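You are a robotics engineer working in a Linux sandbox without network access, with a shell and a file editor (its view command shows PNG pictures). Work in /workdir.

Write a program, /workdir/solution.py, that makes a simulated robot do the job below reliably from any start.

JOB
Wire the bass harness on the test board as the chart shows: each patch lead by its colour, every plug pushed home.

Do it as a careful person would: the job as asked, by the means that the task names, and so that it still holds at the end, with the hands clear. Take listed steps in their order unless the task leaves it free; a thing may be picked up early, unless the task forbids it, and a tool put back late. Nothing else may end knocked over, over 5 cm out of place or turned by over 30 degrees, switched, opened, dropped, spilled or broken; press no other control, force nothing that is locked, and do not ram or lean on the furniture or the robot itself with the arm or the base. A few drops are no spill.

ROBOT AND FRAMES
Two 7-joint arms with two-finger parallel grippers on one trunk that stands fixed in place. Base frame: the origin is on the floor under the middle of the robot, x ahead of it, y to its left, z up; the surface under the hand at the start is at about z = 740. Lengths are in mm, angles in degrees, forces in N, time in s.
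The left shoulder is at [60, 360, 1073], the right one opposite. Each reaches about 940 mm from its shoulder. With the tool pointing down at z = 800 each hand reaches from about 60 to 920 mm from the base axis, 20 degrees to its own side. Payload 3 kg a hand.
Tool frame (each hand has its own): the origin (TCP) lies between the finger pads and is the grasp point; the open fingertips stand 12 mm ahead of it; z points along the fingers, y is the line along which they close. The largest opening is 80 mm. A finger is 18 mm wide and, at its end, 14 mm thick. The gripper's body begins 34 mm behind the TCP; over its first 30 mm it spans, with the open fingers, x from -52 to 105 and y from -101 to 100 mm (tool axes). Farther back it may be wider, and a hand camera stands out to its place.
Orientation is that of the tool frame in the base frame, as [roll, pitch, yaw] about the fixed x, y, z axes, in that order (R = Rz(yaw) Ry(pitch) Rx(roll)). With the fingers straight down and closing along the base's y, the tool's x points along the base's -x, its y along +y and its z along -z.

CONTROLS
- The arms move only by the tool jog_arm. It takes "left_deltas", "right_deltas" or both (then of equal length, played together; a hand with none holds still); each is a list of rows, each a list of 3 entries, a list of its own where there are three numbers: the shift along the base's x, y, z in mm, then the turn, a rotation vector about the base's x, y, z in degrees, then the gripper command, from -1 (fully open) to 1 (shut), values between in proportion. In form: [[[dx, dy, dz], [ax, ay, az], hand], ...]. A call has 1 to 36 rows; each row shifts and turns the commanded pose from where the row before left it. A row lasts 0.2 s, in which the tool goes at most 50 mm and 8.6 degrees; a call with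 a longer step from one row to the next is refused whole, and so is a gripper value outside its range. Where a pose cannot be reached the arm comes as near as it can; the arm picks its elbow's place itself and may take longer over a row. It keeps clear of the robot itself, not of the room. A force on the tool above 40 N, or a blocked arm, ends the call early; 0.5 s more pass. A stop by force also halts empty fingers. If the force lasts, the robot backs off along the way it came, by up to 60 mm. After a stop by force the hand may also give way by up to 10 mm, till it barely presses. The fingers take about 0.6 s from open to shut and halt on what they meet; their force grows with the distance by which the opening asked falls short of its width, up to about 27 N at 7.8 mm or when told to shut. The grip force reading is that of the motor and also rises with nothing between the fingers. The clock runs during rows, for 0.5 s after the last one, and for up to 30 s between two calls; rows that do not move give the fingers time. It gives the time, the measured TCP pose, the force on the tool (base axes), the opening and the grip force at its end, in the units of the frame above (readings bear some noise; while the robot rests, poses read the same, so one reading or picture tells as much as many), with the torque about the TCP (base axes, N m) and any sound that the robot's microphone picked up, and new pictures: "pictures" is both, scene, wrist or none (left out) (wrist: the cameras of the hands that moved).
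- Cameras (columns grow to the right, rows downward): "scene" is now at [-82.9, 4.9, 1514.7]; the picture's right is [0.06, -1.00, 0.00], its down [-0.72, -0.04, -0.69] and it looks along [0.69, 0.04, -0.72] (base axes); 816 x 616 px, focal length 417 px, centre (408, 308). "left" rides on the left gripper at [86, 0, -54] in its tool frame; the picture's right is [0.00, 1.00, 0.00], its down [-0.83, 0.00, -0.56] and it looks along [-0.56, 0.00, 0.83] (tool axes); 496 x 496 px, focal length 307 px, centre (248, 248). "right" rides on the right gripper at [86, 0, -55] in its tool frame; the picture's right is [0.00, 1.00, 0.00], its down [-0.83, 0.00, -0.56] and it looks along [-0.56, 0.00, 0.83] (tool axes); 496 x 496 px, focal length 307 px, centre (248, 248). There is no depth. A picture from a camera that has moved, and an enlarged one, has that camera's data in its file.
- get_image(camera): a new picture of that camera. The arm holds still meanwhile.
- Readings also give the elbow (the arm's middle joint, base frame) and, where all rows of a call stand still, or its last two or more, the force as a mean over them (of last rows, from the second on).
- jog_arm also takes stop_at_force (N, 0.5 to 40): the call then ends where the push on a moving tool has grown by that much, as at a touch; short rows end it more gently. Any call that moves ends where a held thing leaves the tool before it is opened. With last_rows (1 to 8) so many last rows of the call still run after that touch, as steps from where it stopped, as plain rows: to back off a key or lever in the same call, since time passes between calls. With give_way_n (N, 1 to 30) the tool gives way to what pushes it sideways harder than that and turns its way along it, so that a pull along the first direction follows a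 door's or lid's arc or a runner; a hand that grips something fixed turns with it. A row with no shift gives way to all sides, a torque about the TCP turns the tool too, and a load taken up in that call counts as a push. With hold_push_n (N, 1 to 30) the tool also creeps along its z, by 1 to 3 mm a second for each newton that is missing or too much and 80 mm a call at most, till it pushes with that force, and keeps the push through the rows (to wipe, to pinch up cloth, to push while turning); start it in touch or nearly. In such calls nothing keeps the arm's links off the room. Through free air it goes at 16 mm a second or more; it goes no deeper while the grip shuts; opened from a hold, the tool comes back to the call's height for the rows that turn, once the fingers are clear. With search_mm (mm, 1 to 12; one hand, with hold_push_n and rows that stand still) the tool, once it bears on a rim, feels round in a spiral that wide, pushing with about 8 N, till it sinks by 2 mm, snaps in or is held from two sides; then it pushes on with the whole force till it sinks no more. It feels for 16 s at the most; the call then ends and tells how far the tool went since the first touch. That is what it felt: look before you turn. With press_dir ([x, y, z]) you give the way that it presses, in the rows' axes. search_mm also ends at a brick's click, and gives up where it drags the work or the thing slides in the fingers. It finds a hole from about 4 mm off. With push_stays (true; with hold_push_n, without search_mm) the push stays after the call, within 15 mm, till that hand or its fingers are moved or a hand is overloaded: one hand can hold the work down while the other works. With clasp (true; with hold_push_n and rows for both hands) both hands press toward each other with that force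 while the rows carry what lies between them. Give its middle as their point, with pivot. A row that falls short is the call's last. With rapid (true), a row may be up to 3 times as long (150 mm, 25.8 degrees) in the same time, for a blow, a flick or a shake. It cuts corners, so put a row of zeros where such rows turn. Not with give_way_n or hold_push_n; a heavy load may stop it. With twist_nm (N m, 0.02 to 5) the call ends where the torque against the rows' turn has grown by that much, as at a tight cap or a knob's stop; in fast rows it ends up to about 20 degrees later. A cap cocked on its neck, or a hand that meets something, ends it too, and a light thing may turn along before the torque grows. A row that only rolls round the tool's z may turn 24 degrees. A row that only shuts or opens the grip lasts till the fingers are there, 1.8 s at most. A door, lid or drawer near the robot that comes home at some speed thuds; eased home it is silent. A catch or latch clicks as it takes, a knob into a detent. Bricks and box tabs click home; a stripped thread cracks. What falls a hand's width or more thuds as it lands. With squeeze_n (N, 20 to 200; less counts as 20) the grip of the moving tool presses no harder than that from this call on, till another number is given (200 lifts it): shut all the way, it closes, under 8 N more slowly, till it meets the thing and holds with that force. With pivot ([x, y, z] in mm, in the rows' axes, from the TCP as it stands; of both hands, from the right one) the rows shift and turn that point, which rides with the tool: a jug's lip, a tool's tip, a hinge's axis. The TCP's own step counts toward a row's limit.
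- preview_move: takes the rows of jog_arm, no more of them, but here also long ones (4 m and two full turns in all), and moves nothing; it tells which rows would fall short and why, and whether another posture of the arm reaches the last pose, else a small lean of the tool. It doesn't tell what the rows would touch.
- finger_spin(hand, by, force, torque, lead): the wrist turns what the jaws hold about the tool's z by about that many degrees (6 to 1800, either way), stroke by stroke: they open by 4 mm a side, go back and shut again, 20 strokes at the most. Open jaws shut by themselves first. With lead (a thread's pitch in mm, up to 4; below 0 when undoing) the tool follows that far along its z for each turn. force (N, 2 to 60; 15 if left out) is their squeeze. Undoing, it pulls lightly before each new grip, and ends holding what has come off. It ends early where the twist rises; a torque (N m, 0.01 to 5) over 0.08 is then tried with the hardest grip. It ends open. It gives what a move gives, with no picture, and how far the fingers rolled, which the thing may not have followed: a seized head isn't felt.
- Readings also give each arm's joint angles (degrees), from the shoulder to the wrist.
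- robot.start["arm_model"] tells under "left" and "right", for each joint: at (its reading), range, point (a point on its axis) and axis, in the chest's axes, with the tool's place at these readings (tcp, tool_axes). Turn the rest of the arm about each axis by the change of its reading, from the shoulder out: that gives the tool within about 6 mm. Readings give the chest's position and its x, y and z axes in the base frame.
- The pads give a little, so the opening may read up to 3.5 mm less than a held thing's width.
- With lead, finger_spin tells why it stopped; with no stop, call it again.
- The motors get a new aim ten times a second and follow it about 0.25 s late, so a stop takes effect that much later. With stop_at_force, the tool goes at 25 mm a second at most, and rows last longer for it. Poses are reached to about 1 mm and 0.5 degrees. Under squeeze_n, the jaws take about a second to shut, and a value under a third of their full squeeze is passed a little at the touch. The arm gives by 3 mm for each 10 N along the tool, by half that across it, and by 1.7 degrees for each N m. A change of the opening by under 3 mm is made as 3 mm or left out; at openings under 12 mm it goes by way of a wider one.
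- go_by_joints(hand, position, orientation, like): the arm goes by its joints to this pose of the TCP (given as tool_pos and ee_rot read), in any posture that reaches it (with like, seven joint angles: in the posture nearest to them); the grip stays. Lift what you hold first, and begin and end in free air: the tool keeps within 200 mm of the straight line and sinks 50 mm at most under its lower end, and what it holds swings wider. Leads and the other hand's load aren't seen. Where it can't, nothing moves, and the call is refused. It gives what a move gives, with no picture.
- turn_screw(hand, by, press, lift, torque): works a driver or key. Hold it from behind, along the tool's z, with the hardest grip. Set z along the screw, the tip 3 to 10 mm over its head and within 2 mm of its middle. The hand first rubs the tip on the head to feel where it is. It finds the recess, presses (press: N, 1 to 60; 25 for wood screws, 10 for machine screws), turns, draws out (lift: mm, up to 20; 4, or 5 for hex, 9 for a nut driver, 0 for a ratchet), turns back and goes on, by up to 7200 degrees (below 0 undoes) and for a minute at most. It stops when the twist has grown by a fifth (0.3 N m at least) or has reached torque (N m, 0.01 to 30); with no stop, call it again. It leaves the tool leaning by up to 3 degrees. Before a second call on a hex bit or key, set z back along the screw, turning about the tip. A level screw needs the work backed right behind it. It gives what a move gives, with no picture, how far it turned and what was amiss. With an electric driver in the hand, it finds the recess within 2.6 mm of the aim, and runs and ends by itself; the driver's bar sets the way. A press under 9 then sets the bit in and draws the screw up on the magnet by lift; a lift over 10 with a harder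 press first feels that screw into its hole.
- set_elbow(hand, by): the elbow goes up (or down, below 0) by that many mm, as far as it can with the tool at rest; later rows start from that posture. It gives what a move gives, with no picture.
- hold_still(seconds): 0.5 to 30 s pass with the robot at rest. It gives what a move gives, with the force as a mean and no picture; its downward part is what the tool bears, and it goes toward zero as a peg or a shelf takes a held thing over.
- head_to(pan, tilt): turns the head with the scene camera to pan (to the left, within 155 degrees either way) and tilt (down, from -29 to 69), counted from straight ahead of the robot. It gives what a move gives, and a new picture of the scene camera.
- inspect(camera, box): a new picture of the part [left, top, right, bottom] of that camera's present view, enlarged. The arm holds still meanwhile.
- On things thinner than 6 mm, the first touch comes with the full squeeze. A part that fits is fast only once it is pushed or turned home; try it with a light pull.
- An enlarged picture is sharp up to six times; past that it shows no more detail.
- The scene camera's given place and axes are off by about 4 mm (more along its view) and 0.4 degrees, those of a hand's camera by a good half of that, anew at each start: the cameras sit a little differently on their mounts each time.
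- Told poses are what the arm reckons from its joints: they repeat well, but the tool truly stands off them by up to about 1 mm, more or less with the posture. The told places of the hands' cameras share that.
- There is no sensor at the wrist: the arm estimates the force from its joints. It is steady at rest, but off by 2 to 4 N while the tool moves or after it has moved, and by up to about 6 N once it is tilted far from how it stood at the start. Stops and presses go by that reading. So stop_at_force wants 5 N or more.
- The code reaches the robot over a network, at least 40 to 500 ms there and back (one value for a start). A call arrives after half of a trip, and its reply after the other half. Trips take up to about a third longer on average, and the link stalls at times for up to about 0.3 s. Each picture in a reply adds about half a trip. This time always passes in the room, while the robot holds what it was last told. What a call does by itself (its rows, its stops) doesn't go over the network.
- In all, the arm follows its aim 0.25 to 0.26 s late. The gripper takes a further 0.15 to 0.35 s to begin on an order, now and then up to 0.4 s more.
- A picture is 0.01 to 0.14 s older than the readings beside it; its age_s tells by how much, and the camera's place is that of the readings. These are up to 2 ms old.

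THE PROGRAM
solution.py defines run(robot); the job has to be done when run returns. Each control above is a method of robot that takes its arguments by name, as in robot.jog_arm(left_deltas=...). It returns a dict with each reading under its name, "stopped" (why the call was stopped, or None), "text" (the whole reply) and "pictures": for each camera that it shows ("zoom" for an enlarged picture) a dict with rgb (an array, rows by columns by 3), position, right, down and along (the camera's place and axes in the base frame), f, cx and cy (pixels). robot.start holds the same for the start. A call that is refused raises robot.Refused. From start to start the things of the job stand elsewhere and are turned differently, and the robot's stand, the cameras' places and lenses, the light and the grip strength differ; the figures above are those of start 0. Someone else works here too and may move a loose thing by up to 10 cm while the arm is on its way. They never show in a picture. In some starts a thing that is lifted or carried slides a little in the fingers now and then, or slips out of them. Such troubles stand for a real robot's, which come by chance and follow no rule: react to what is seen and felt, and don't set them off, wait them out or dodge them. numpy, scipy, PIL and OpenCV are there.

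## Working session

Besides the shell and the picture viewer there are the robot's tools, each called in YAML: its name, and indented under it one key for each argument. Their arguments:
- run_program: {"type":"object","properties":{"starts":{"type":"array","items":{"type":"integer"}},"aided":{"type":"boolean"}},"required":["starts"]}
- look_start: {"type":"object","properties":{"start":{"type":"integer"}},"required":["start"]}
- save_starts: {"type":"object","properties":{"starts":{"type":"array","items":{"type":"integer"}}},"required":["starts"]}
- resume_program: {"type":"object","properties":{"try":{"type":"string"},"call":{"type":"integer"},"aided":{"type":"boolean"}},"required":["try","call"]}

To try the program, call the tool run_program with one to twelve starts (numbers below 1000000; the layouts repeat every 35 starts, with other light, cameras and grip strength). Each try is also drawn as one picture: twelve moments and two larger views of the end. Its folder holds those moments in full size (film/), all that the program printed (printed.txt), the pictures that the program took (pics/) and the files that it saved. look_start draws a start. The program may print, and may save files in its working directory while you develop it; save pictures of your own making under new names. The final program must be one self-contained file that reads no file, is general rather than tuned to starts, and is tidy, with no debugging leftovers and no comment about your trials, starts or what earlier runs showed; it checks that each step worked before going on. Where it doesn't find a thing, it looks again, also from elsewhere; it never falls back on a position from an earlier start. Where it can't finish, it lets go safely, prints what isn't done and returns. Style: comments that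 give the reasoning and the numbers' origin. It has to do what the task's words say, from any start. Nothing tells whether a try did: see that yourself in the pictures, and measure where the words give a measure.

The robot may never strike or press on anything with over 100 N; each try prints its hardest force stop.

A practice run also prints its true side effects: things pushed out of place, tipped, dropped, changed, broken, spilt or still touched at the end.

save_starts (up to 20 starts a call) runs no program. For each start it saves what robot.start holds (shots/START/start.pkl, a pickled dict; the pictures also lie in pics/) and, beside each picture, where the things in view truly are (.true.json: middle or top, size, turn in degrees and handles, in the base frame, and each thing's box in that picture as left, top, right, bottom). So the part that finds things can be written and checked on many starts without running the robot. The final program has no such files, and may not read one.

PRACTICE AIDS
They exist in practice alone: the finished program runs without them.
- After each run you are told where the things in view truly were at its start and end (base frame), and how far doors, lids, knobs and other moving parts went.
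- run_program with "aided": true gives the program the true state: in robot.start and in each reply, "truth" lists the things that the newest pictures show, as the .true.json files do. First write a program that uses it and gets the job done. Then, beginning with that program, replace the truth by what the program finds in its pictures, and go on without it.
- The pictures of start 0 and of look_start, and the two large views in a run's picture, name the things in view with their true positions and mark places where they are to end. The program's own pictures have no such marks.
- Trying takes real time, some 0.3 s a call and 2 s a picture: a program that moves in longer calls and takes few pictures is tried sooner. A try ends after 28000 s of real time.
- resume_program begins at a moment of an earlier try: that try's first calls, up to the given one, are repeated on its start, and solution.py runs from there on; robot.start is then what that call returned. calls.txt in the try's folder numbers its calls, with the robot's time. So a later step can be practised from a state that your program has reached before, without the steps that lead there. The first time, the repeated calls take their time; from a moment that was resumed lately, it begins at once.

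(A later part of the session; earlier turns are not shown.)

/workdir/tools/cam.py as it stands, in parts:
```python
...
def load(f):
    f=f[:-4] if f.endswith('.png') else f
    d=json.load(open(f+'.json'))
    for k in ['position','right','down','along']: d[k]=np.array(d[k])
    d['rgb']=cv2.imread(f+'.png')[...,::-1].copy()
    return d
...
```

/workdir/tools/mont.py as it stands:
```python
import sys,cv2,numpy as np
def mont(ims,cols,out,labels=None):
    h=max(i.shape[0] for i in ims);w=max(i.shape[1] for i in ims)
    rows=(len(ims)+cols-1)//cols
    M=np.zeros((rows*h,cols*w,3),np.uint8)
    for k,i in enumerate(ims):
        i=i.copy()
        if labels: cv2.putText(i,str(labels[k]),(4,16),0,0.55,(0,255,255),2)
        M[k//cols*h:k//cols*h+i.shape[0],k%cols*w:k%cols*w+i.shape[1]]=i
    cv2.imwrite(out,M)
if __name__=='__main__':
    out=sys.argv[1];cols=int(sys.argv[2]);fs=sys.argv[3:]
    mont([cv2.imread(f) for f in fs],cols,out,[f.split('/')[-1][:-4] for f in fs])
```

run_program:
  starts: [0,2,12,19]

```text
start 0: the program ran to its end; ended at 795 s after 394 calls; force stops 1, the hardest at 40 N; side effects: none; picture: runs/018_start0/film.png
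truly, at the start (base frame, mm): red patch lead middle [743.0, 343.0, 743.0]; red plug middle [844.0, 365.0, 746.0], turned -88.0 degrees; red plug middle [845.0, 327.0, 746.0], turned -88.0 degrees; white patch lead middle [571.0, -262.0, 743.0]; white plug middle [677.0, -262.0, 746.0], turned -100.0 degrees; white plug middle [671.0, -299.0, 746.0], turned -100.0 degrees; blue patch lead middle [652.0, 321.0, 744.0]; blue plug middle [741.0, 379.0, 746.0], turned -68.0 degrees; blue plug middle [756.0, 344.0, 746.0], turned -66.0 degrees; green patch lead middle [563.0, -329.0, 743.0]; green plug middle [669.0, -338.0, 746.0], turned -105.0 degrees; green plug middle [659.0, -375.0, 746.0], turned -105.0 degrees
truly, at the end (base frame, mm): red patch lead middle [588.0, 171.0, 761.0]; red plug middle [679.0, 253.0, 780.0], turned -90.0 degrees; red plug middle [679.0, 89.0, 780.0], turned -90.0 degrees; white patch lead middle [582.0, 111.0, 765.0]; white plug middle [681.0, 165.0, 780.0], turned -90.0 degrees; white plug middle [681.0, 53.0, 780.0], turned -90.0 degrees; blue patch lead middle [582.0, -38.0, 761.0]; blue plug middle [681.0, 17.0, 780.0], turned -90.0 degrees; blue plug middle [682.0, -95.0, 780.0], turned -90.0 degrees; green patch lead middle [585.0, -102.0, 776.0]; green plug middle [682.0, -183.0, 780.0], turned 90.0 degrees; green plug middle [681.0, -19.0, 780.0], turned 90.0 degrees
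Trying again: the fingers missed the blue cord.
Trying again: the right arm was stopped: stopped in row 25 (right hand): the held thing left the tool; the commanded pose is now the measured one.
All eight plugs are home.

start 2: the program ran to its end; ended at 773 s after 372 calls; force stops 1, the hardest at 40 N; side effects: none; picture: runs/018_start2/film.png
truly, at the start (base frame, mm): red patch lead middle [638.0, 317.0, 743.0]; red plug middle [741.0, 332.0, 746.0], turned -92.0 degrees; red plug middle [739.0, 294.0, 746.0], turned -92.0 degrees; white patch lead middle [584.0, -365.0, 743.0]; white plug middle [681.0, -408.0, 746.0], turned -125.0 degrees; white plug middle [659.0, -440.0, 746.0], turned -125.0 degrees; blue patch lead middle [529.0, 128.0, 743.0]; blue plug middle [635.0, 138.0, 746.0], turned -95.0 degrees; blue plug middle [631.0, 100.0, 746.0], turned -95.0 degrees; green patch lead middle [656.0, -522.0, 743.0]; green plug middle [762.0, -512.0, 746.0], turned -95.0 degrees; green plug middle [758.0, -550.0, 746.0], turned -95.0 degrees
truly, at the end (base frame, mm): red patch lead middle [587.0, 22.0, 761.0]; red plug middle [679.0, 103.0, 780.0], turned -90.0 degrees; red plug middle [678.0, -61.0, 780.0], turned -91.0 degrees; white patch lead middle [582.0, -40.0, 765.0]; white plug middle [681.0, 15.0, 780.0], turned -90.0 degrees; white plug middle [682.0, -97.0, 780.0], turned -90.0 degrees; blue patch lead middle [595.0, -186.0, 764.0]; blue plug middle [681.0, -245.0, 780.0], turned -90.0 degrees; blue plug middle [682.0, -133.0, 780.0], turned -90.0 degrees; green patch lead middle [588.0, -249.0, 763.0]; green plug middle [681.0, -169.0, 780.0], turned -90.0 degrees; green plug middle [682.0, -333.0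, 780.0], turned -90.0 degrees
Trying again: the blue plug won't go into socket 5.
All eight plugs are home.

start 12: the program ran to its end; ended at 867 s after 473 calls; force stops 1, the hardest at 40 N; side effects: none; picture: runs/018_start12/film.png
truly, at the start (base frame, mm): red patch lead middle [639.0, 285.0, 743.0]; red plug middle [729.0, 336.0, 746.0], turned -71.0 degrees; red plug middle [742.0, 300.0, 746.0], turned -71.0 degrees; white patch lead middle [564.0, -427.0, 743.0]; white plug middle [669.0, -411.0, 746.0], turned -91.0 degrees; white plug middle [668.0, -449.0, 746.0], turned -91.0 degrees; blue patch lead middle [751.0, 76.0, 797.0]; blue plug middle [829.0, 102.0, 746.0], turned -88.0 degrees; blue plug middle [830.0, 64.0, 746.0], turned -88.0 degrees; green patch lead middle [729.0, -494.0, 743.0]; green plug middle [832.0, -527.0, 746.0], turned -126.0 degrees; green plug middle [810.0, -558.0, 746.0], turned -126.0 degrees
truly, at the end (base frame, mm): red patch lead middle [588.0, 22.0, 761.0]; red plug middle [679.0, 103.0, 780.0], turned -90.0 degrees; red plug middle [679.0, -60.0, 780.0], turned -91.0 degrees; white patch lead middle [581.0, -41.0, 769.0]; white plug middle [682.0, -97.0, 780.0], turned 90.0 degrees; white plug middle [681.0, 15.0, 780.0], turned 90.0 degrees; blue patch lead middle [587.0, -200.0, 771.0]; blue plug middle [682.0, -133.0, 780.0], turned -90.0 degrees; blue plug middle [682.0, -245.0, 780.0], turned -90.0 degrees; green patch lead middle [588.0, -256.0, 765.0]; green plug middle [681.0, -168.0, 780.0], turned -91.0 degrees; green plug middle [682.0, -333.0, 780.0], turned -90.0 degrees
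Trying again: the blue lead's cord can't be reached.
Trying again: the right arm didn't reach its aim.
Trying again: the green lead is nowhere to be seen.
All eight plugs are home.

start 19: the program ran to its end; ended at 603 s after 309 calls; force stops 0; side effects: none; picture: runs/018_start19/film.png
truly, at the start (base frame, mm): red patch lead middle [681.0, 298.0, 743.0]; red plug middle [772.0, 347.0, 746.0], turned -72.0 degrees; red plug middle [783.0, 311.0, 746.0], turned -72.0 degrees; white patch lead middle [577.0, -265.0, 743.0]; white plug middle [681.0, -243.0, 746.0], turned -89.0 degrees; white plug middle [682.0, -281.0, 746.0], turned -89.0 degrees; blue patch lead middle [825.0, 166.0, 770.0]; blue plug middle [915.0, 168.0, 746.0], turned -94.0 degrees; blue plug middle [913.0, 131.0, 746.0], turned -94.0 degrees; green patch lead middle [825.0, -479.0, 743.0]; green plug middle [915.0, -424.0, 746.0], turned -69.0 degrees; green plug middle [929.0, -459.0, 746.0], turned -69.0 degrees
truly, at the end (base frame, mm): red patch lead middle [637.0, 70.0, 764.0]; red plug middle [729.0, 153.0, 780.0], turned -90.0 degrees; red plug middle [729.0, -11.0, 780.0], turned -90.0 degrees; white patch lead middle [630.0, 8.0, 767.0]; white plug middle [731.0, -47.0, 780.0], turned 90.0 degrees; white plug middle [730.0, 65.0, 780.0], turned 90.0 degrees; blue patch lead middle [634.0, -139.0, 765.0]; blue plug middle [731.0, -195.0, 780.0], turned 90.0 degrees; blue plug middle [731.0, -83.0, 780.0], turned 90.0 degrees; green patch lead middle [638.0, -200.0, 761.0]; green plug middle [731.0, -119.0, 780.0], turned -90.0 degrees; green plug middle [731.0, -283.0, 780.0], turned -91.0 degrees
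Trying again: the white plug sits badly in the fingers.
Trying again: the blue lead's cord can't be reached.
All eight plugs are home.
```

```bash
cd /workdir; ls -la --time-style=full-iso runs/018_start*/log.txt runs/018_start*/solution.py runs/018_start*/d001* | cut -c30-; cut -c1-170 runs/018_start0/log.txt | grep -v -e ' fit ' -e hover
```

```text
54 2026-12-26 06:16:32.379271213 +0000 runs/018_start0/d001_pinch.png
62 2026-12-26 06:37:38.357533559 +0000 runs/018_start0/log.txt
37 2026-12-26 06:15:10.431207576 +0000 runs/018_start0/solution.py
98 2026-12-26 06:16:05.363269922 +0000 runs/018_start12/d001_pinch.png
81 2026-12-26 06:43:14.856228421 +0000 runs/018_start12/log.txt
37 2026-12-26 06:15:11.044677370 +0000 runs/018_start12/solution.py
80 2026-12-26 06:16:05.307269919 +0000 runs/018_start19/d001_pinch.png
51 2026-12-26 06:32:26.947316848 +0000 runs/018_start19/log.txt
37 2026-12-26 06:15:10.875697008 +0000 runs/018_start19/solution.py
16 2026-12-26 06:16:07.855270041 +0000 runs/018_start2/d001_pinch.png
18 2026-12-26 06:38:40.092601892 +0000 runs/018_start2/log.txt
37 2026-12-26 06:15:11.181450994 +0000 runs/018_start2/solution.py
1 t58 pinch blue left [585.2, 292.8, 752.0, -63.8, 0.0, 0.0] 22.0 169.6 169.6 [606.1, -114.4, 950.4, -90.0, 0.0, 0.0]
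2 t69 TROUBLE the fingers missed the blue cord
3 t78 check [0, 2]
4    gap red -4.0 0.10000000149011612
5    gap red 8.2 0.10000000149011612
6 t109 pinch blue left [583.6, 291.7, 752.0, -64.5, 0.0, 0.0] 22.0 167.2 167.5 [606.1, -114.4, 952.8, -90.0, 0.0, 0.0]
7 t160 pinch red left [674.7, 344.9, 752.0, -103.9, 0.0, 0.0] 22.0 157.3 162.6 [606.3, 170.6, 962.7, -90.0, 0.0, 0.0]
8 t201 plugs red [-121.4, 184.6, 4.0, 11.4] [-105.9, 94.1, -6.0, 11.4]
9 t201 grip? 0 15.0 0 False 25.7 249.3
12 t216 held [2.9, -0.3, -8.4] -0.2 10.1
13 t221 enter 0 None [3.1, -0.4, 0.1, 0.1, -0.1, 0.1] [-8.4, -0.9, -0.2]
14 t224 push None True [0.3, -0.5, 0.2, -0.0, -0.1, 0.2] [-15.0, 0.7, 3.1]
15 t231 plugs red [-100.3, 94.8, -44.0, 11.3]
16 t231 grip? 0 15.0 0 0 23.6 244.2
19 t249 held [3.4, -0.2, -8.3] 0.1 10.1
20 t253 enter 2 stopped in row 7 (left hand): the force on the tool changed  [0.2, -0.2, 0.6, -0.3, 0.2, 0.1] [-2.4, -0.3, 0.1]
22 t256 held [3.5, -0.3, -8.4] -0.2 10.1
23 t264 enter 2 stopped in row 10 (left hand): the force on the tool changed [2.5, -0.6, 0.7, 0.1, 0.3, -0.4] [-4.4, 0.1, -2.3]
25 t267 held [3.4, 0.0, -8.6] -0.2 10.1
26 t274 enter 2 stopped in row 9 (left hand): the force on the tool changed  [0.6, -0.1, 0.2, -0.3, 0.3, 0.0] [-4.2, 0.9, 1.5]
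28 t277 held [3.4, -0.2, -8.6] 1.9 10.1
29 t286 enter 2 None [2.7, -0.5, -1.0, 0.1, -0.1, 0.5] [-5.9, -1.0, -0.2]
30 t288 push None True [0.1, -0.5, -1.0, 0.1, -0.2, 0.5] [-12.1, 1.5, 0.3]
31 t308 pinch white right [499.6, -252.3, 752.0, 89.9, 0.0, 0.0] 22.0 168.7 168.7 [606.2, 5.6, 951.3, 90.0, 0.0, 0.0]
32 t353 plugs white [-101.1, -38.7, -28.0, 10.7] [-104.2, -87.1, -8.0, 10.5]
33 t353 grip? 0 15.0 0 False 25.7 185.5
36 t371 held [3.1, -0.1, -8.4] -0.1 10.3
37 t375 enter 1 None [3.8, -0.4, 0.3, 0.1, 0.2, -0.3] [-7.1, -2.1, -1.9]
38 t380 push stopped in row 15 (left hand): the force on the tool changed True [-0.4, -0.4, 0.6, -0.1, -0.2, 0.0] [-4.3, -2.1, -1.8]
39 t388 plugs white [-101.2, -76.9, -58.0, 10.3]
40 t388 grip? 0 15.0 9 0 10.4 161.3
41 t388 grip? -10 15.0 0 0 3.9 157.7
42 t388 grip? 10 15.0 29 0 19.6 163.6
43 t388 grip? 0 25.0 9 0 5.5 181.5
44 t388 grip? -20 15.0 0 0 0.4 152.8
45 t388 grip? 20 15.0 55 0 25.7 164.4
46 t388 grip? -10 25.0 0 0 5.5 176.5
47 t388 grip? 10 25.0 29 0 5.5 184.5
48 t388 grip? -20 25.0 0 0 2.1 169.4
49 t388 grip? 20 25.0 55 0 5.5 185.6
50 t406 pinch white left [565.7, -0.4, 752.0, -60.5, 0.0, 0.0] 22.0 26.5 328.4 [606.2, 25.6, 806.5, -0.0, 0.0, 0.0]
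51 t439 plugs white [-103.7, -27.2, -58.0, 9.9]
52 t439 grip? 0 15.0 0 0 12.9 190.0
55 t458 held [1.5, -0.2, -7.2] 3.5 10.3
56 t465 enter 3 None [4.1, -0.2, 0.3, -0.1, -0.1, 0.0] [-4.5, 1.0, -2.4]
57 t469 push None True [1.1, -0.1, 0.1, -0.0, 0.0, 0.1] [-13.9, 2.2, -0.3]
58 t482 plugs blue [-101.3, -103.1, 2.0, 11.4] [-97.7, -169.4, 10.0, 11.4]
59 t482 grip? 0 15.0 0 False 25.7 216.6
62 t499 held [-0.2, -0.1, -8.3] 1.1 10.3
63 t507 enter 4 None [3.8, -0.6, 0.1, -0.0, -0.1, 0.1] [-4.1, -2.2, 0.4]
64 t511 push None True [-0.4, -0.3, 0.2, -0.1, -0.3, -0.1] [-15.1, -6.1, 2.5]
65 t519 plugs blue [-91.8, -166.5, -36.0, 11.4]
66 t519 grip? 0 15.0 0 0 25.7 117.4
69 t536 held [0.6, -0.0, -7.7] 1.5 10.1
70 t544 enter 6 None [4.1, -0.1, 0.6, -0.1, -0.0, -0.2] [-3.7, -1.7, 0.8]
71 t548 push None True [0.2, -0.1, 0.4, -0.0, -0.2, -0.4] [-16.9, -4.5, 4.3]
72 t568 pinch green right [493.7, -312.2, 752.0, 82.1, 0.0, 0.0] 22.0 166.6 166.6 [606.1, -179.4, 953.4, 90.0, 0.0, 0.0]
73 t607 plugs green [-97.8, -215.7, -18.0, 11.5] [-102.1, -246.7, 4.0, 11.4]
74 t607 grip? 0 15.0 70 True 25.7 189.4
75 t607 grip? -10 15.0 76 True 25.7 155.9
76 t607 grip? 10 15.0 91 True 25.7 224.1
77 t607 grip? 0 25.0 70 True 5.5 167.2
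78 t607 grip? -20 15.0 74 True 25.7 123.8
79 t607 grip? 20 15.0 117 True 25.7 259.9
80 t607 grip? -10 25.0 77 True 5.5 132.6
81 t607 grip? 10 25.0 94 True 5.5 205.2
82 t607 grip? -20 25.0 74 True 5.5 100.9
83 t607 grip? 20 25.0 118 True 5.5 246.6
84 t607 grip? 0 15.0 63 True 25.7 273.6
85 t607 grip? -10 15.0 78 True 25.7 241.2
86 t607 grip? 10 15.0 69 True 25.7 274.5
87 t607 grip? 0 25.0 62 True 5.5 267.6
88 t607 grip? -20 15.0 101 True 25.7 205.8
89 t607 grip? 20 15.0 58 True 25.7 274.1
90 t607 grip? -10 25.0 77 True 5.5 224.3
91 t607 grip? 10 25.0 67 True 5.5 293.0
92 t607 grip? -20 25.0 101 True 5.5 184.4
93 t607 grip? 20 25.0 58 True 5.5 292.5
94 t607 grip? 0 15.0 70 True 25.7 189.4
95 t607 grip? -10 15.0 76 True 25.7 155.9
96 t607 grip? 10 15.0 91 True 25.7 224.1
97 t607 grip? 0 25.0 70 True 5.5 167.2
98 t607 grip? -20 15.0 74 True 25.7 123.8
99 t607 grip? 20 15.0 117 True 25.7 259.9
100 t607 grip? -10 25.0 77 True 5.5 132.6
101 t607 grip? 10 25.0 94 True 5.5 205.2
102 t607 grip? -20 25.0 74 True 5.5 100.9
103 t607 grip? 20 25.0 118 True 5.5 246.6
104 t607 grip? 0 15.0 63 True 25.7 273.6
105 t607 grip? -10 15.0 78 True 25.7 241.2
106 t607 grip? 10 15.0 69 True 25.7 274.5
107 t607 grip? 0 25.0 62 True 5.5 267.6
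108 t607 grip? -20 15.0 101 True 25.7 205.8
109 t607 grip? 20 15.0 58 True 25.7 274.1
110 t607 grip? -10 25.0 77 True 5.5 224.3
111 t607 grip? 10 25.0 67 True 5.5 293.0
112 t607 grip? -20 25.0 101 True 5.5 184.4
113 t607 grip? 20 25.0 58 True 5.5 292.5
114 t622 pinch green right [469.1, -156.6, 752.0, 2.5, 0.0, 0.0] 22.0 107.9 167.1 [702.0, -309.5, 1012.1, 90.0, 0.0, 0.0]
115 t639 TROUBLE the right arm was stopped: stopped in row 25 (right hand): t
116 t646 check [5, 7]
117    gap green 12.8 -0.10000000149011612
118    gap green 7.2 -0.10000000149011612
119 t661 pinch green left [400.7, -198.3, 754.0, -84.1, 0.0, 0.0] 22.0 169.1 169.1 [606.1, -179.4, 950.9, -90.0, 0.0, 0.0]
120 t708 plugs green [-94.0, -190.5, 0.0, 11.5] [-106.5, -263.8, 4.0, 11.4]
121 t708 grip? 0 15.0 0 False 25.7 244.8
124 t725 held [5.2, -0.0, -8.2] -0.2 10.3
125 t730 enter 5 None [4.2, 0.0, -0.1, -0.1, 0.2, -0.1] [-3.8, -2.2, 0.0]
126 t734 push None True [0.1, 0.0, 0.1, -0.0, -0.0, -0.3] [-15.8, -5.2, 3.3]
127 t742 plugs green [-110.2, -265.2, -58.0, 11.4]
128 t742 grip? 0 15.0 0 0 19.3 75.3
131 t759 held [3.4, 0.1, -8.2] 2.1 10.3
132 t763 enter 7 None [5.1, 0.0, 0.1, 0.1, -0.1, -0.1] [-3.1, -1.3, -1.1]
133 t767 push None True [1.7, 0.0, 0.1, 0.1, -0.3, -0.2] [-14.1, -2.1, 2.2]
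134 t781 check [0, 1, 2, 3]
135    gap red 0.0 10.5
136    gap white -0.8 11.399999618530273
137    gap red -0.8 9.800000190734863
138    gap white -1.2 9.899999618530273
139 t790 check [4, 5, 6, 7]
140    gap blue -0.8 10.199999809265137
141    gap green -1.2 10.800000190734863
142    gap blue -1.2 9.600000381469727
143    gap green -1.8 10.699999809265137
```

```bash
cd /workdir; cut -c1-170 runs/018_start2/log.txt | grep -v -e hover | sed -n '/plugs blue/,$p'
```

```text
32 t329 plugs blue [-85.9, -111.9, -18.0, 11.4] [-122.9, -125.6, -6.0, 11.2]
33 t329 grip? 0 15.0 45 True 25.7 206.2
34 t329 grip? -10 15.0 61 True 25.7 172.2
35 t329 grip? 10 15.0 27 True 25.7 241.5
36 t329 grip? 0 25.0 41 True 5.5 185.4
37 t329 grip? -20 15.0 84 True 15.9 139.4
38 t329 grip? 20 15.0 24 True 25.7 261.7
39 t329 grip? -10 25.0 61 True 5.5 149.1
40 t329 grip? 10 25.0 24 True 5.5 225.1
41 t329 grip? -20 25.0 79 True 5.5 116.1
42 t329 grip? 20 25.0 26 True 5.5 268.0
43 t329 grip? 0 15.0 119 True 25.7 249.5
44 t329 grip? -10 15.0 145 True 25.7 213.6
45 t329 grip? 10 15.0 113 True 25.7 286.5
46 t329 grip? 0 25.0 116 True 5.5 233.3
47 t329 grip? -20 15.0 147 True 25.7 178.9
48 t329 grip? 20 15.0 99 False 25.7 299.5
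49 t329 grip? -10 25.0 141 True 5.5 191.9
50 t329 grip? 10 25.0 108 True 5.5 278.0
51 t329 grip? -20 25.0 146 True 5.5 154.5
52 t329 grip? 20 25.0 96 False 5.5 317.0
53 t329 grip? 0 15.0 45 True 25.7 206.2
54 t329 grip? -10 15.0 61 True 25.7 172.2
55 t329 grip? 10 15.0 27 True 25.7 241.5
56 t329 grip? 0 25.0 41 True 5.5 185.4
57 t329 grip? -20 15.0 84 True 15.9 139.4
58 t329 grip? 20 15.0 24 True 25.7 261.7
59 t329 grip? -10 25.0 61 True 5.5 149.1
60 t329 grip? 10 25.0 24 True 5.5 225.1
61 t329 grip? -20 25.0 79 True 5.5 116.1
62 t329 grip? 20 25.0 26 True 5.5 268.0
63 t329 grip? 0 15.0 119 True 25.7 249.5
64 t329 grip? -10 15.0 145 True 25.7 213.6
65 t329 grip? 10 15.0 113 True 25.7 286.5
66 t329 grip? 0 25.0 116 True 5.5 233.3
67 t329 grip? -20 15.0 147 True 25.7 178.9
68 t329 grip? 20 15.0 99 False 25.7 299.5
69 t329 grip? -10 25.0 141 True 5.5 191.9
70 t329 grip? 10 25.0 108 True 5.5 278.0
71 t329 grip? -20 25.0 146 True 5.5 154.5
72 t329 grip? 20 25.0 96 False 5.5 317.0
73 t344 pinch blue right [425.0, -181.0, 752.0, 87.0, 0.0, 0.0] 22.0 152.3 169.3 [632.0, -189.7, 967.7, 90.0, 0.0, 0.0]
74 t384 plugs blue [-76.1, -94.8, -12.0, 11.5] [-110.1, -115.5, 0.0, 11.4]
75 t384 grip? 0 15.0 75 True 25.7 269.2
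76 t384 grip? -10 15.0 98 True 25.7 232.8
77 t384 grip? 10 15.0 77 True 25.7 285.5
78 t384 grip? 0 25.0 75 True 5.5 257.1
79 t384 grip? -20 15.0 132 True 25.7 197.6
80 t384 grip? 20 15.0 70 False 25.7 285.3
81 t384 grip? -10 25.0 97 True 5.5 214.3
82 t384 grip? 10 25.0 77 True 5.5 302.6
83 t384 grip? -20 25.0 132 True 5.5 175.0
84 t384 grip? 20 25.0 69 False 5.5 303.4
85 t384 grip? 0 15.0 46 True 25.7 222.7
86 t384 grip? -10 15.0 65 True 25.7 188.1
87 t384 grip? 10 15.0 31 True 25.7 247.5
88 t384 grip? 0 25.0 46 True 5.5 204.0
89 t384 grip? -20 15.0 82 True 14.1 154.9
90 t384 grip? 20 15.0 29 True 25.7 249.1
91 t384 grip? -10 25.0 61 True 5.5 166.4
92 t384 grip? 10 25.0 31 True 5.5 245.0
93 t384 grip? -20 25.0 81 True 5.5 132.0
94 t384 grip? 20 25.0 27 True 5.5 268.3
95 t384 grip? 0 15.0 46 True 25.7 222.7
96 t384 grip? -10 15.0 65 True 25.7 188.1
97 t384 grip? 10 15.0 31 True 25.7 247.5
98 t384 grip? 0 25.0 46 True 5.5 204.0
99 t384 grip? -20 15.0 82 True 14.1 154.9
100 t384 grip? 20 15.0 29 True 25.7 249.1
101 t384 grip? -10 25.0 61 True 5.5 166.4
102 t384 grip? 10 25.0 31 True 5.5 245.0
103 t384 grip? -20 25.0 81 True 5.5 132.0
104 t384 grip? 20 25.0 27 True 5.5 268.3
105 t384 grip? 0 15.0 75 True 25.7 269.2
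106 t384 grip? -10 15.0 98 True 25.7 232.8
107 t384 grip? 10 15.0 77 True 25.7 285.5
108 t384 grip? 0 25.0 75 True 5.5 257.1
109 t384 grip? -20 15.0 132 True 25.7 197.6
110 t384 grip? 20 15.0 70 False 25.7 285.3
111 t384 grip? -10 25.0 97 True 5.5 214.3
112 t384 grip? 10 25.0 77 True 5.5 302.6
113 t384 grip? -20 25.0 132 True 5.5 175.0
114 t384 grip? 20 25.0 69 False 5.5 303.4
115 t398 pinch blue right [471.7, -163.2, 752.0, -17.1, 0.0, 0.0] 22.0 130.5 166.9 [703.1, -459.7, 989.5, -90.0, -0.0, 0.0]
116 t439 plugs blue [-46.1, -322.5, 0.0, 11.4] [-64.6, -372.1, -6.0, 11.3]
117 t439 grip? 0 15.0 0 False 25.7 234.7
119    fit [1.8, 2.5, 8.7, -0.5] 0.6
120 t459 held [12.2, -0.4, -9.7] 1.8 10.4
121 t465 enter 4 None [4.8, -0.3, -0.2, -0.0, -0.0, 0.1] [-2.7, -0.2, -1.2]
122 t468 push None False [0.7, 0.2, -0.7, -0.0, -0.4, 0.0] [-14.6, -0.4, 1.6]
123    fit [1.1, 3.6, 15.3, -0.3] 0.6
124 t472 held [18.3, -0.1, -12.4] 1.1 10.4
125 t478 enter 4 None [4.7, -0.3, 0.5, -0.0, 0.1, 0.1] [-0.7, 1.3, -1.8]
126 t482 push stopped in row 15 (right hand): the force on the tool change False [-2.5, 0.3, 0.8, -0.0, -0.5, -0.1] [-3.0, 0.5, -1.6]
127    fit [0.2, 3.6, 14.9, -0.5] 0.5
128 t485 held [17.7, -0.4, -12.7] 0.2 10.4
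129 t492 enter 4 None [5.1, 0.4, 0.3, -0.0, -0.3, 0.4] [-0.4, -0.6, 0.6]
130 t496 push None False [3.3, -0.1, -1.2, 0.1, -0.5, 0.4] [-6.0, -0.4, -2.0]
131    fit [-0.9, 3.8, 14.9, -0.3] 0.6
132 t500 held [17.7, -0.2, -12.8] -0.9 10.0
133 t505 enter 4 None [6.1, -0.0, -0.6, -0.0, 0.2, 0.0] [-1.4, -0.1, -0.8]
134 t508 push stopped in row 14 (right hand): the force on the tool change False [-2.8, -0.0, -1.1, -0.2, -0.4, -0.2] [-1.4, -0.3, -2.2]
135    fit [0.4, 3.4, 15.1, -0.4] 0.6
136 t512 held [18.0, -0.1, -12.5] 0.4 10.0
137 t518 enter 4 None [4.5, 0.1, 0.4, -0.2, 0.0, 0.3] [-0.2, -1.1, -1.0]
138 t521 push stopped in row 14 (right hand): the force on the tool change False [-2.8, 0.1, -0.2, -0.1, -0.3, -0.1] [-2.1, 0.3, -2.0]
139    fit [0.4, 3.4, 14.7, -0.6] 0.6
140 t525 held [17.7, -0.3, -12.4] 0.4 10.0
141 t530 enter 4 None [5.0, -0.4, -0.4, -0.1, 0.4, 0.0] [-2.7, 0.4, -1.0]
142 t534 push None False [3.1, 1.0, -2.5, 0.2, -0.2, -0.0] [-5.8, 3.1, -2.9]
143 t538 TROUBLE the blue plug won't go into socket 5
144 t560 check [4, 6]
145    gap blue 12.8 -0.20000000298023224
146    gap blue 7.2 -0.10000000149011612
147 t563 plugs blue [-63.5, -243.2, 44.0, 11.4] [-37.9, -318.8, -10.0, 11.4]
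148 t563 grip? 0 15.0 0 False 25.7 243.7
150    fit [3.7, -2.5, -2.2, -0.6] 0.7
151 t580 held [0.2, -0.6, -9.1] 3.7 10.0
152 t584 enter 4 None [4.4, -0.3, -0.1, 0.1, 0.2, 0.1] [-4.2, -1.8, -1.5]
153 t588 push None True [1.2, -0.2, -0.0, -0.0, -0.1, -0.1] [-13.0, -2.5, 1.5]
154 t598 plugs blue [-112.2, -146.7, -82.0, 11.1]
155 t598 grip? 0 15.0 0 0 10.8 15.3
157    fit [-4.0, 3.3, 0.3, -0.5] 0.8
158 t618 held [5.0, -0.5, -6.8] -4.0 10.7
159 t623 enter 6 None [4.6, 0.1, -0.2, 0.1, -0.3, 0.1] [-2.8, 1.0, -1.3]
160 t626 push None True [2.2, 0.0, -0.7, -0.1, 0.0, -0.1] [-10.1, -2.6, -0.4]
161 t646 pinch green right [584.7, -516.9, 752.0, -85.5, 0.0, 0.0] 22.0 166.5 166.5 [607.0, -329.7, 953.5, -90.0, -0.0, 0.0]
162 t685 plugs green [-100.0, -203.5, -14.0, 11.5] [-103.5, -239.3, 10.0, 11.5]
163 t685 grip? 0 15.0 2 False 25.7 252.5
165    fit [0.1, 0.4, -0.1, -0.4] 0.7
166 t702 held [3.4, -0.4, -8.3] 0.1 10.0
167 t710 enter 5 None [5.0, 0.1, -0.1, -0.0, -0.4, 0.0] [-1.6, 0.5, 0.6]
168 t714 push None True [2.8, -0.0, -0.1, -0.1, -0.6, 0.0] [-8.9, -2.0, 1.1]
169 t722 plugs green [-97.4, -231.3, -46.0, 11.4]
170 t722 grip? 0 15.0 0 0 21.7 151.9
172    fit [-0.1, 0.3, -0.6, -0.3] 0.8
173 t737 held [2.9, -0.3, -8.2] -0.1 10.0
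174 t744 enter 7 None [4.4, 0.3, 0.3, -0.1, -0.1, 0.1] [-3.1, 2.8, -0.7]
175 t747 push None True [1.2, -0.0, 0.1, 0.5, 0.0, 0.0] [-14.2, 1.1, 2.2]
176 t760 check [0, 1, 2, 3]
177    gap red 0.0 11.199999809265137
178    gap white -0.5 12.0
179    gap red 0.5 11.100000381469727
180    gap white -0.5 11.300000190734863
181 t769 check [4, 5, 6, 7]
182    gap blue -1.0 10.300000190734863
183    gap green -0.8 11.300000190734863
184    gap blue -0.5 10.5
185    gap green -1.2 10.899999618530273
```

```bash
cd /workdir; for s in 12 19; do echo == $s; cut -c1-150 runs/018_start$s/log.txt | grep -v -e hover -e ' fit ' -e 'grip?' -e ' gap ' -e 'enter . None'; done
```

```text
== 12
1 t40 pinch red left [574.3, 261.1, 752.0, -66.3, 0.0, 0.0] 22.0 162.6 164.7 [605.9, 22.0, 957.4, -90.5, 0.0, 0.0]
2 t78 plugs red [-107.9, 187.0, 12.0, 11.4] [-108.8, 120.3, 10.0, 11.3]
6 t92 held [4.0, -0.0, -7.6] 0.2 10.0
8 t99 push None True [1.2, -0.6, 0.0, 0.0, -0.2, 0.2] [-9.5, 0.2, 0.7]
9 t112 plugs red [-98.0, 116.9, -34.0, 11.4]
13 t128 held [4.6, 0.2, -8.0] 0.1 10.0
14 t134 enter 2 stopped in row 10 (right hand): the force on the tool change [1.8, 0.4, 0.0, -0.2, 0.1, 0.0] [-1.0, 0.1, -0.9]
16 t137 held [4.6, 0.3, -8.1] -0.4 10.0
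18 t145 push None True [-0.5, 0.4, 0.1, -0.3, -0.3, -0.1] [-13.5, -3.3, 3.3]
19 t163 pinch white right [491.7, -424.5, 752.0, -87.7, 0.0, 0.0] 22.0 167.4 167.4 [604.6, -148.0, 952.6, 89.5, 0.0, 0.0]
20 t205 plugs white [-99.5, -5.7, -2.0, 10.9] [-100.4, -80.2, -8.0, 10.7]
24 t221 held [4.3, 0.1, -8.4] 1.1 10.0
26 t229 push None True [0.5, -0.1, -0.2, -0.2, -0.2, -0.0] [-13.8, -3.0, 2.7]
27 t236 plugs white [-103.8, -82.2, -64.0, 10.5]
31 t254 held [4.4, 0.4, -8.0] 0.2 10.0
32 t260 enter 3 stopped in row 7 (right hand): the force on the tool changed [0.6, 0.2, 0.3, -0.1, 0.1, -0.0] [-0.5, 1.1, -2.3]
34 t262 held [4.4, -0.1, -8.7] 0.2 10.0
35 t268 enter 3 stopped in row 8 (right hand): the force on the tool changed [0.3, -0.0, -0.2, 0.4, -0.2, 0.1] [-0.1, 2.0, -2.2]
37 t271 held [3.9, 0.0, -8.5] -0.4 10.0
38 t278 enter 3 stopped in row 9 (right hand): the force on the tool changed [-0.7, -0.5, 0.2, -0.1, -0.5, -0.4] [0.0, 2.1, -2.3]
40 t281 held [4.4, 0.2, -8.3] 0.2 10.0
42 t292 push None True [-1.0, -0.3, -0.7, 0.1, -0.5, -0.2] [-18.1, -5.8, 1.6]
43 t311 TROUBLE the blue lead's cord can't be reached
44 t331 pinch blue left [708.0, 71.9, 852.0, -89.2, 0.0, 0.0] 22.0 170.6 259.5 [604.3, -188.0, 950.6, -90.5, 0.0, 0.0]
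45 t372 plugs blue [-109.1, -45.1, 20.0, 11.4] [-108.7, -118.2, -32.0, 11.3]
49 t388 held [3.2, 0.2, -6.4] 8.0 10.0
51 t395 push stopped in row 10 (right hand): the force on the tool change False [-5.9, -0.0, -0.9, -0.3, -0.4, -0.3] [-0.3, 0.3, -3.2]
53 t399 held [2.4, 0.4, -7.6] 4.6 10.0
55 t410 push None True [0.3, 0.1, 0.1, 0.1, -0.4, -0.2] [-18.1, -2.3, 3.3]
56 t417 plugs blue [-119.9, -39.1, 76.0, 11.4] [-85.4, -203.9, 84.0, 10.0]
60 t436 held [3.8, 0.0, -6.4] 7.1 10.0
61 t441 enter 4 stopped in row 9 (right hand): the force on the tool changed [1.7, -0.1, 0.3, 0.0, -0.0, -0.3] [-0.4, -1.3, -3.0]
63 t444 held [3.1, 0.1, -7.3] 0.2 10.0
65 t452 push None True [0.3, -0.3, -0.1, -0.0, -0.2, 0.0] [-14.6, -3.1, 3.7]
66 t471 pinch green right [665.1, -462.9, 752.0, 55.6, 0.0, 0.0] 22.0 165.4 165.7 [603.1, -328.0, 954.6, 89.5, 0.0, 0.0]
67 t508 plugs green [-105.7, -171.8, -10.0, 11.4] [-99.7, -251.5, -16.0, 11.5]
71 t521 held [1.9, 0.2, -9.0] 0.5 10.0
73 t531 push None False [1.0, -0.2, -1.3, -0.0, -0.3, 0.0] [-14.0, -1.9, -0.6]
75 t535 held [1.4, 0.4, -8.9] -0.6 10.0
77 t546 push None False [0.9, -0.2, -0.9, -0.1, -0.5, 0.2] [-14.3, -1.0, -0.8]
79 t550 held [1.4, 0.2, -8.7] -0.1 10.0
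81 t560 push None False [0.7, -0.3, 0.3, -0.2, -0.2, 0.2] [-13.3, -0.6, 2.7]
83 t564 held [1.4, 0.2, -8.9] -0.2 10.0
85 t575 push None False [0.8, -0.2, -1.9, -0.2, -0.8, 0.0] [-14.4, 0.9, -6.1]
87 t579 held [1.6, 0.3, -9.0] -0.9 10.0
89 t590 push None False [0.9, -1.6, -0.9, -0.3, -0.5, 0.2] [-12.6, -4.2, -2.6]
91 t594 held [1.9, 0.5, -9.2] -0.3 10.0
93 t605 push None False [1.1, 1.0, -0.9, 0.1, -0.8, 0.2] [-12.5, 2.6, -1.0]
94 t608 TROUBLE the right arm didn't reach its aim
95 t620 check [5, 7]
98 t623 plugs green [-91.8, -148.9, 14.0, 11.3] [-101.2, -250.7, -16.0, 11.5]
102 t636 held [3.4, 0.1, -8.0] 0.2 10.0
104 t648 push None False [0.4, -0.6, -1.0, -0.1, -0.5, 0.2] [-12.9, -1.6, 0.2]
106 t652 held [3.6, 0.3, -8.1] 0.0 10.0
108 t661 push None False [0.4, -0.3, -1.2, -0.1, -0.6, -0.3] [-12.5, 0.3, -1.2]
110 t665 held [3.8, 0.3, -7.8] -0.2 10.0
112 t676 push None False [0.5, -0.4, 0.3, -0.1, -0.4, -0.2] [-15.4, -0.5, 4.2]
114 t680 held [3.4, 0.2, -8.0] -0.1 10.0
116 t690 push None False [0.0, -0.5, -2.2, 0.0, -0.7, 0.3] [-12.6, -0.3, -1.7]
118 t694 held [3.1, 0.3, -7.9] -1.2 10.0
120 t702 push None True [4.0, -1.6, -1.0, -0.3, -0.6, -0.4] [-10.3, -2.5, -0.1]
121 t711 plugs green [-89.1, -141.4, 24.0, 8.9]
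132 t724 pinch green right [557.1, -272.8, 752.0, 36.2, 0.0, 0.0] 22.0 24.6 321.1 [603.3, -303.0, 804.6, -0.5, 0.0, 0.0]
133 t750 plugs green [-82.3, -155.9, 22.0, 8.5]
144 t759 TROUBLE the green lead is nowhere to be seen
145 t765 check [5, 7]
148 t778 pinch green right [548.7, -304.2, 752.0, 48.3, 0.0, 0.0] 22.0 48.8 320.8 [603.1, -328.0, 828.8, -0.5, 0.0, 0.0]
149 t805 plugs green [-89.5, -204.1, -16.0, 11.4]
153 t822 held [2.4, -0.1, -7.2] 0.2 10.5
154 t829 enter 5 stopped in row 9 (right hand): the force on the tool changed [0.4, -0.4, -0.4, 0.2, 0.3, 0.2] [0.0, 2.1, 1.3]
156 t832 held [1.9, 0.1, -6.8] 0.2 10.2
158 t840 push None True [-1.3, 0.2, 0.4, -0.3, -0.8, -0.4] [-16.8, -1.7, 3.4]
159 t854 check [0, 1, 2, 3]
164 t863 check [4, 5, 6, 7]
== 19
1 t40 pinch red left [614.9, 279.4, 752.0, -72.4, 0.0, 0.0] 22.0 165.9 166.1 [657.1, 70.2, 954.1, -90.1, 0.0, 0.0]
2 t77 plugs red [-110.2, 179.4, 4.0, 11.3] [-104.5, 107.0, 0.0, 11.4]
6 t90 held [5.2, -0.2, -7.9] 0.4 10.2
8 t98 push None True [0.8, -0.4, 0.2, 0.0, -0.2, -0.1] [-10.5, 0.4, 3.1]
9 t112 plugs red [-101.5, 102.4, -36.0, 11.4]
13 t127 held [3.5, -0.1, -8.5] -0.2 10.2
15 t137 push None True [0.8, 0.1, 0.1, 0.0, -0.4, 0.0] [-9.9, -1.4, 3.7]
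16 t155 pinch white right [504.4, -271.8, 752.0, -73.0, 0.0, 0.0] 22.0 171.2 171.2 [656.6, -99.8, 951.2, 89.9, 0.0, 0.0]
17 t201 plugs white [-104.5, 5.0, 0.0, 11.1] [-94.4, -55.0, 2.0, 11.1]
21 t218 held [13.1, 0.3, -3.7] 27.5 10.2
22 t218 TROUBLE the white plug sits badly in the fingers
23 t233 check [1, 3]
26 t235 plugs white [-102.6, 7.3, -2.0, 11.2] [-101.1, -52.4, -12.0, 10.8]
30 t250 held [4.5, -0.2, -8.5] 1.0 10.2
32 t261 push None False [-0.4, -0.5, -0.9, 0.1, -0.3, -0.1] [-15.3, 2.4, 2.3]
34 t265 held [4.5, -0.1, -8.2] 0.1 10.2
36 t274 push None True [2.4, -0.4, -0.6, 0.1, -0.0, 0.4] [-8.5, 0.5, 1.4]
37 t288 plugs white [-103.8, -53.7, -58.0, 10.4]
41 t305 held [4.1, -0.3, -7.9] 0.1 10.2
43 t315 push None True [0.8, 0.3, 0.1, -0.2, -0.4, -0.3] [-12.4, -5.4, 3.2]
44 t335 TROUBLE the blue lead's cord can't be reached
45 t354 pinch blue left [783.5, 203.5, 812.9, 76.3, -32.0, 0.0] 13.0 157.6 224.8 [656.5, -139.8, 962.4, -90.1, 0.0, 0.0]
46 t407 plugs blue [-105.7, -64.0, 14.0, 11.4] [-137.8, -101.6, 0.0, 11.4]
60 t422 held [3.3, -0.5, -7.9] 0.0 10.2
62 t431 push None True [1.4, 0.1, 0.2, 0.1, -0.2, -0.2] [-10.6, -0.8, 1.8]
63 t438 plugs blue [-123.4, 58.0, -86.0, 8.3] [-120.8, -100.6, -46.0, 11.4]
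67 t454 held [1.4, -0.6, -7.6] -1.8 10.2
69 t464 push None True [0.7, -0.2, 0.3, -0.1, -0.3, 0.1] [-13.1, -5.0, 3.1]
70 t481 pinch green right [756.5, -503.5, 752.0, -71.6, 0.0, 0.0] 22.0 168.1 169.8 [656.2, -279.8, 951.9, -90.1, -0.0, 0.0]
71 t520 plugs green [-99.8, -193.7, -10.0, 11.4] [-98.3, -245.7, 4.0, 11.5]
75 t535 held [3.0, -0.5, -8.4] 0.2 10.2
76 t540 enter 5 stopped in row 9 (right hand): the force on the tool changed [2.6, 0.0, -0.0, 0.1, -0.3, 0.1] [-1.6, -1.4, 0.4]
77 t544 push None True [1.0, 0.2, 0.2, -0.1, -0.1, -0.2] [-14.6, -4.6, 2.9]
78 t551 plugs green [-92.1, -236.8, -48.0, 11.4]
82 t566 held [2.9, -0.3, -7.8] 0.1 10.2
84 t577 push None True [1.4, 0.6, 0.4, -0.2, -0.2, -0.4] [-14.1, -1.1, 2.8]
85 t590 check [0, 1, 2, 3]
90 t599 check [4, 5, 6, 7]
```

```bash
cd /workdir; cat > tools/dv.py <<'E'
import sys,glob,pickle,cv2,numpy as np
sys.path.insert(0,'tools')
from mont import mont
# dv.py cols size run_start:n,n,n ...
cols,size=int(sys.argv[1]),int(sys.argv[2]);ims=[];lab=[]
for a in sys.argv[3:]:
    r,ns=a.split(':');r,s=r.split('_')
    for n in ns.split(','):
        for f in glob.glob('runs/%03d_start%s/[dh]%03d_*'%(int(r),s,int(n))):
            im=cv2.imread(f) if f.endswith('png') else np.clip(pickle.load(open(f,'rb'))['rgb'][...,::-1]*1.3,0,255).astype(np.uint8)
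            ims.append(cv2.resize(im,(size,size),interpolation=cv2.INTER_AREA if im.shape[0]>size else cv2.INTER_CUBIC));lab.append(s+':'+f.split('/')[-1][:-4])
mont(ims,cols,'v/a.png',lab)
E
python3 tools/dv.py 4 400 18_0:1,6,39,50,73,114,119 18_2:32,73,74,115,116,120,124,147,154
```

```text
(no output)
```

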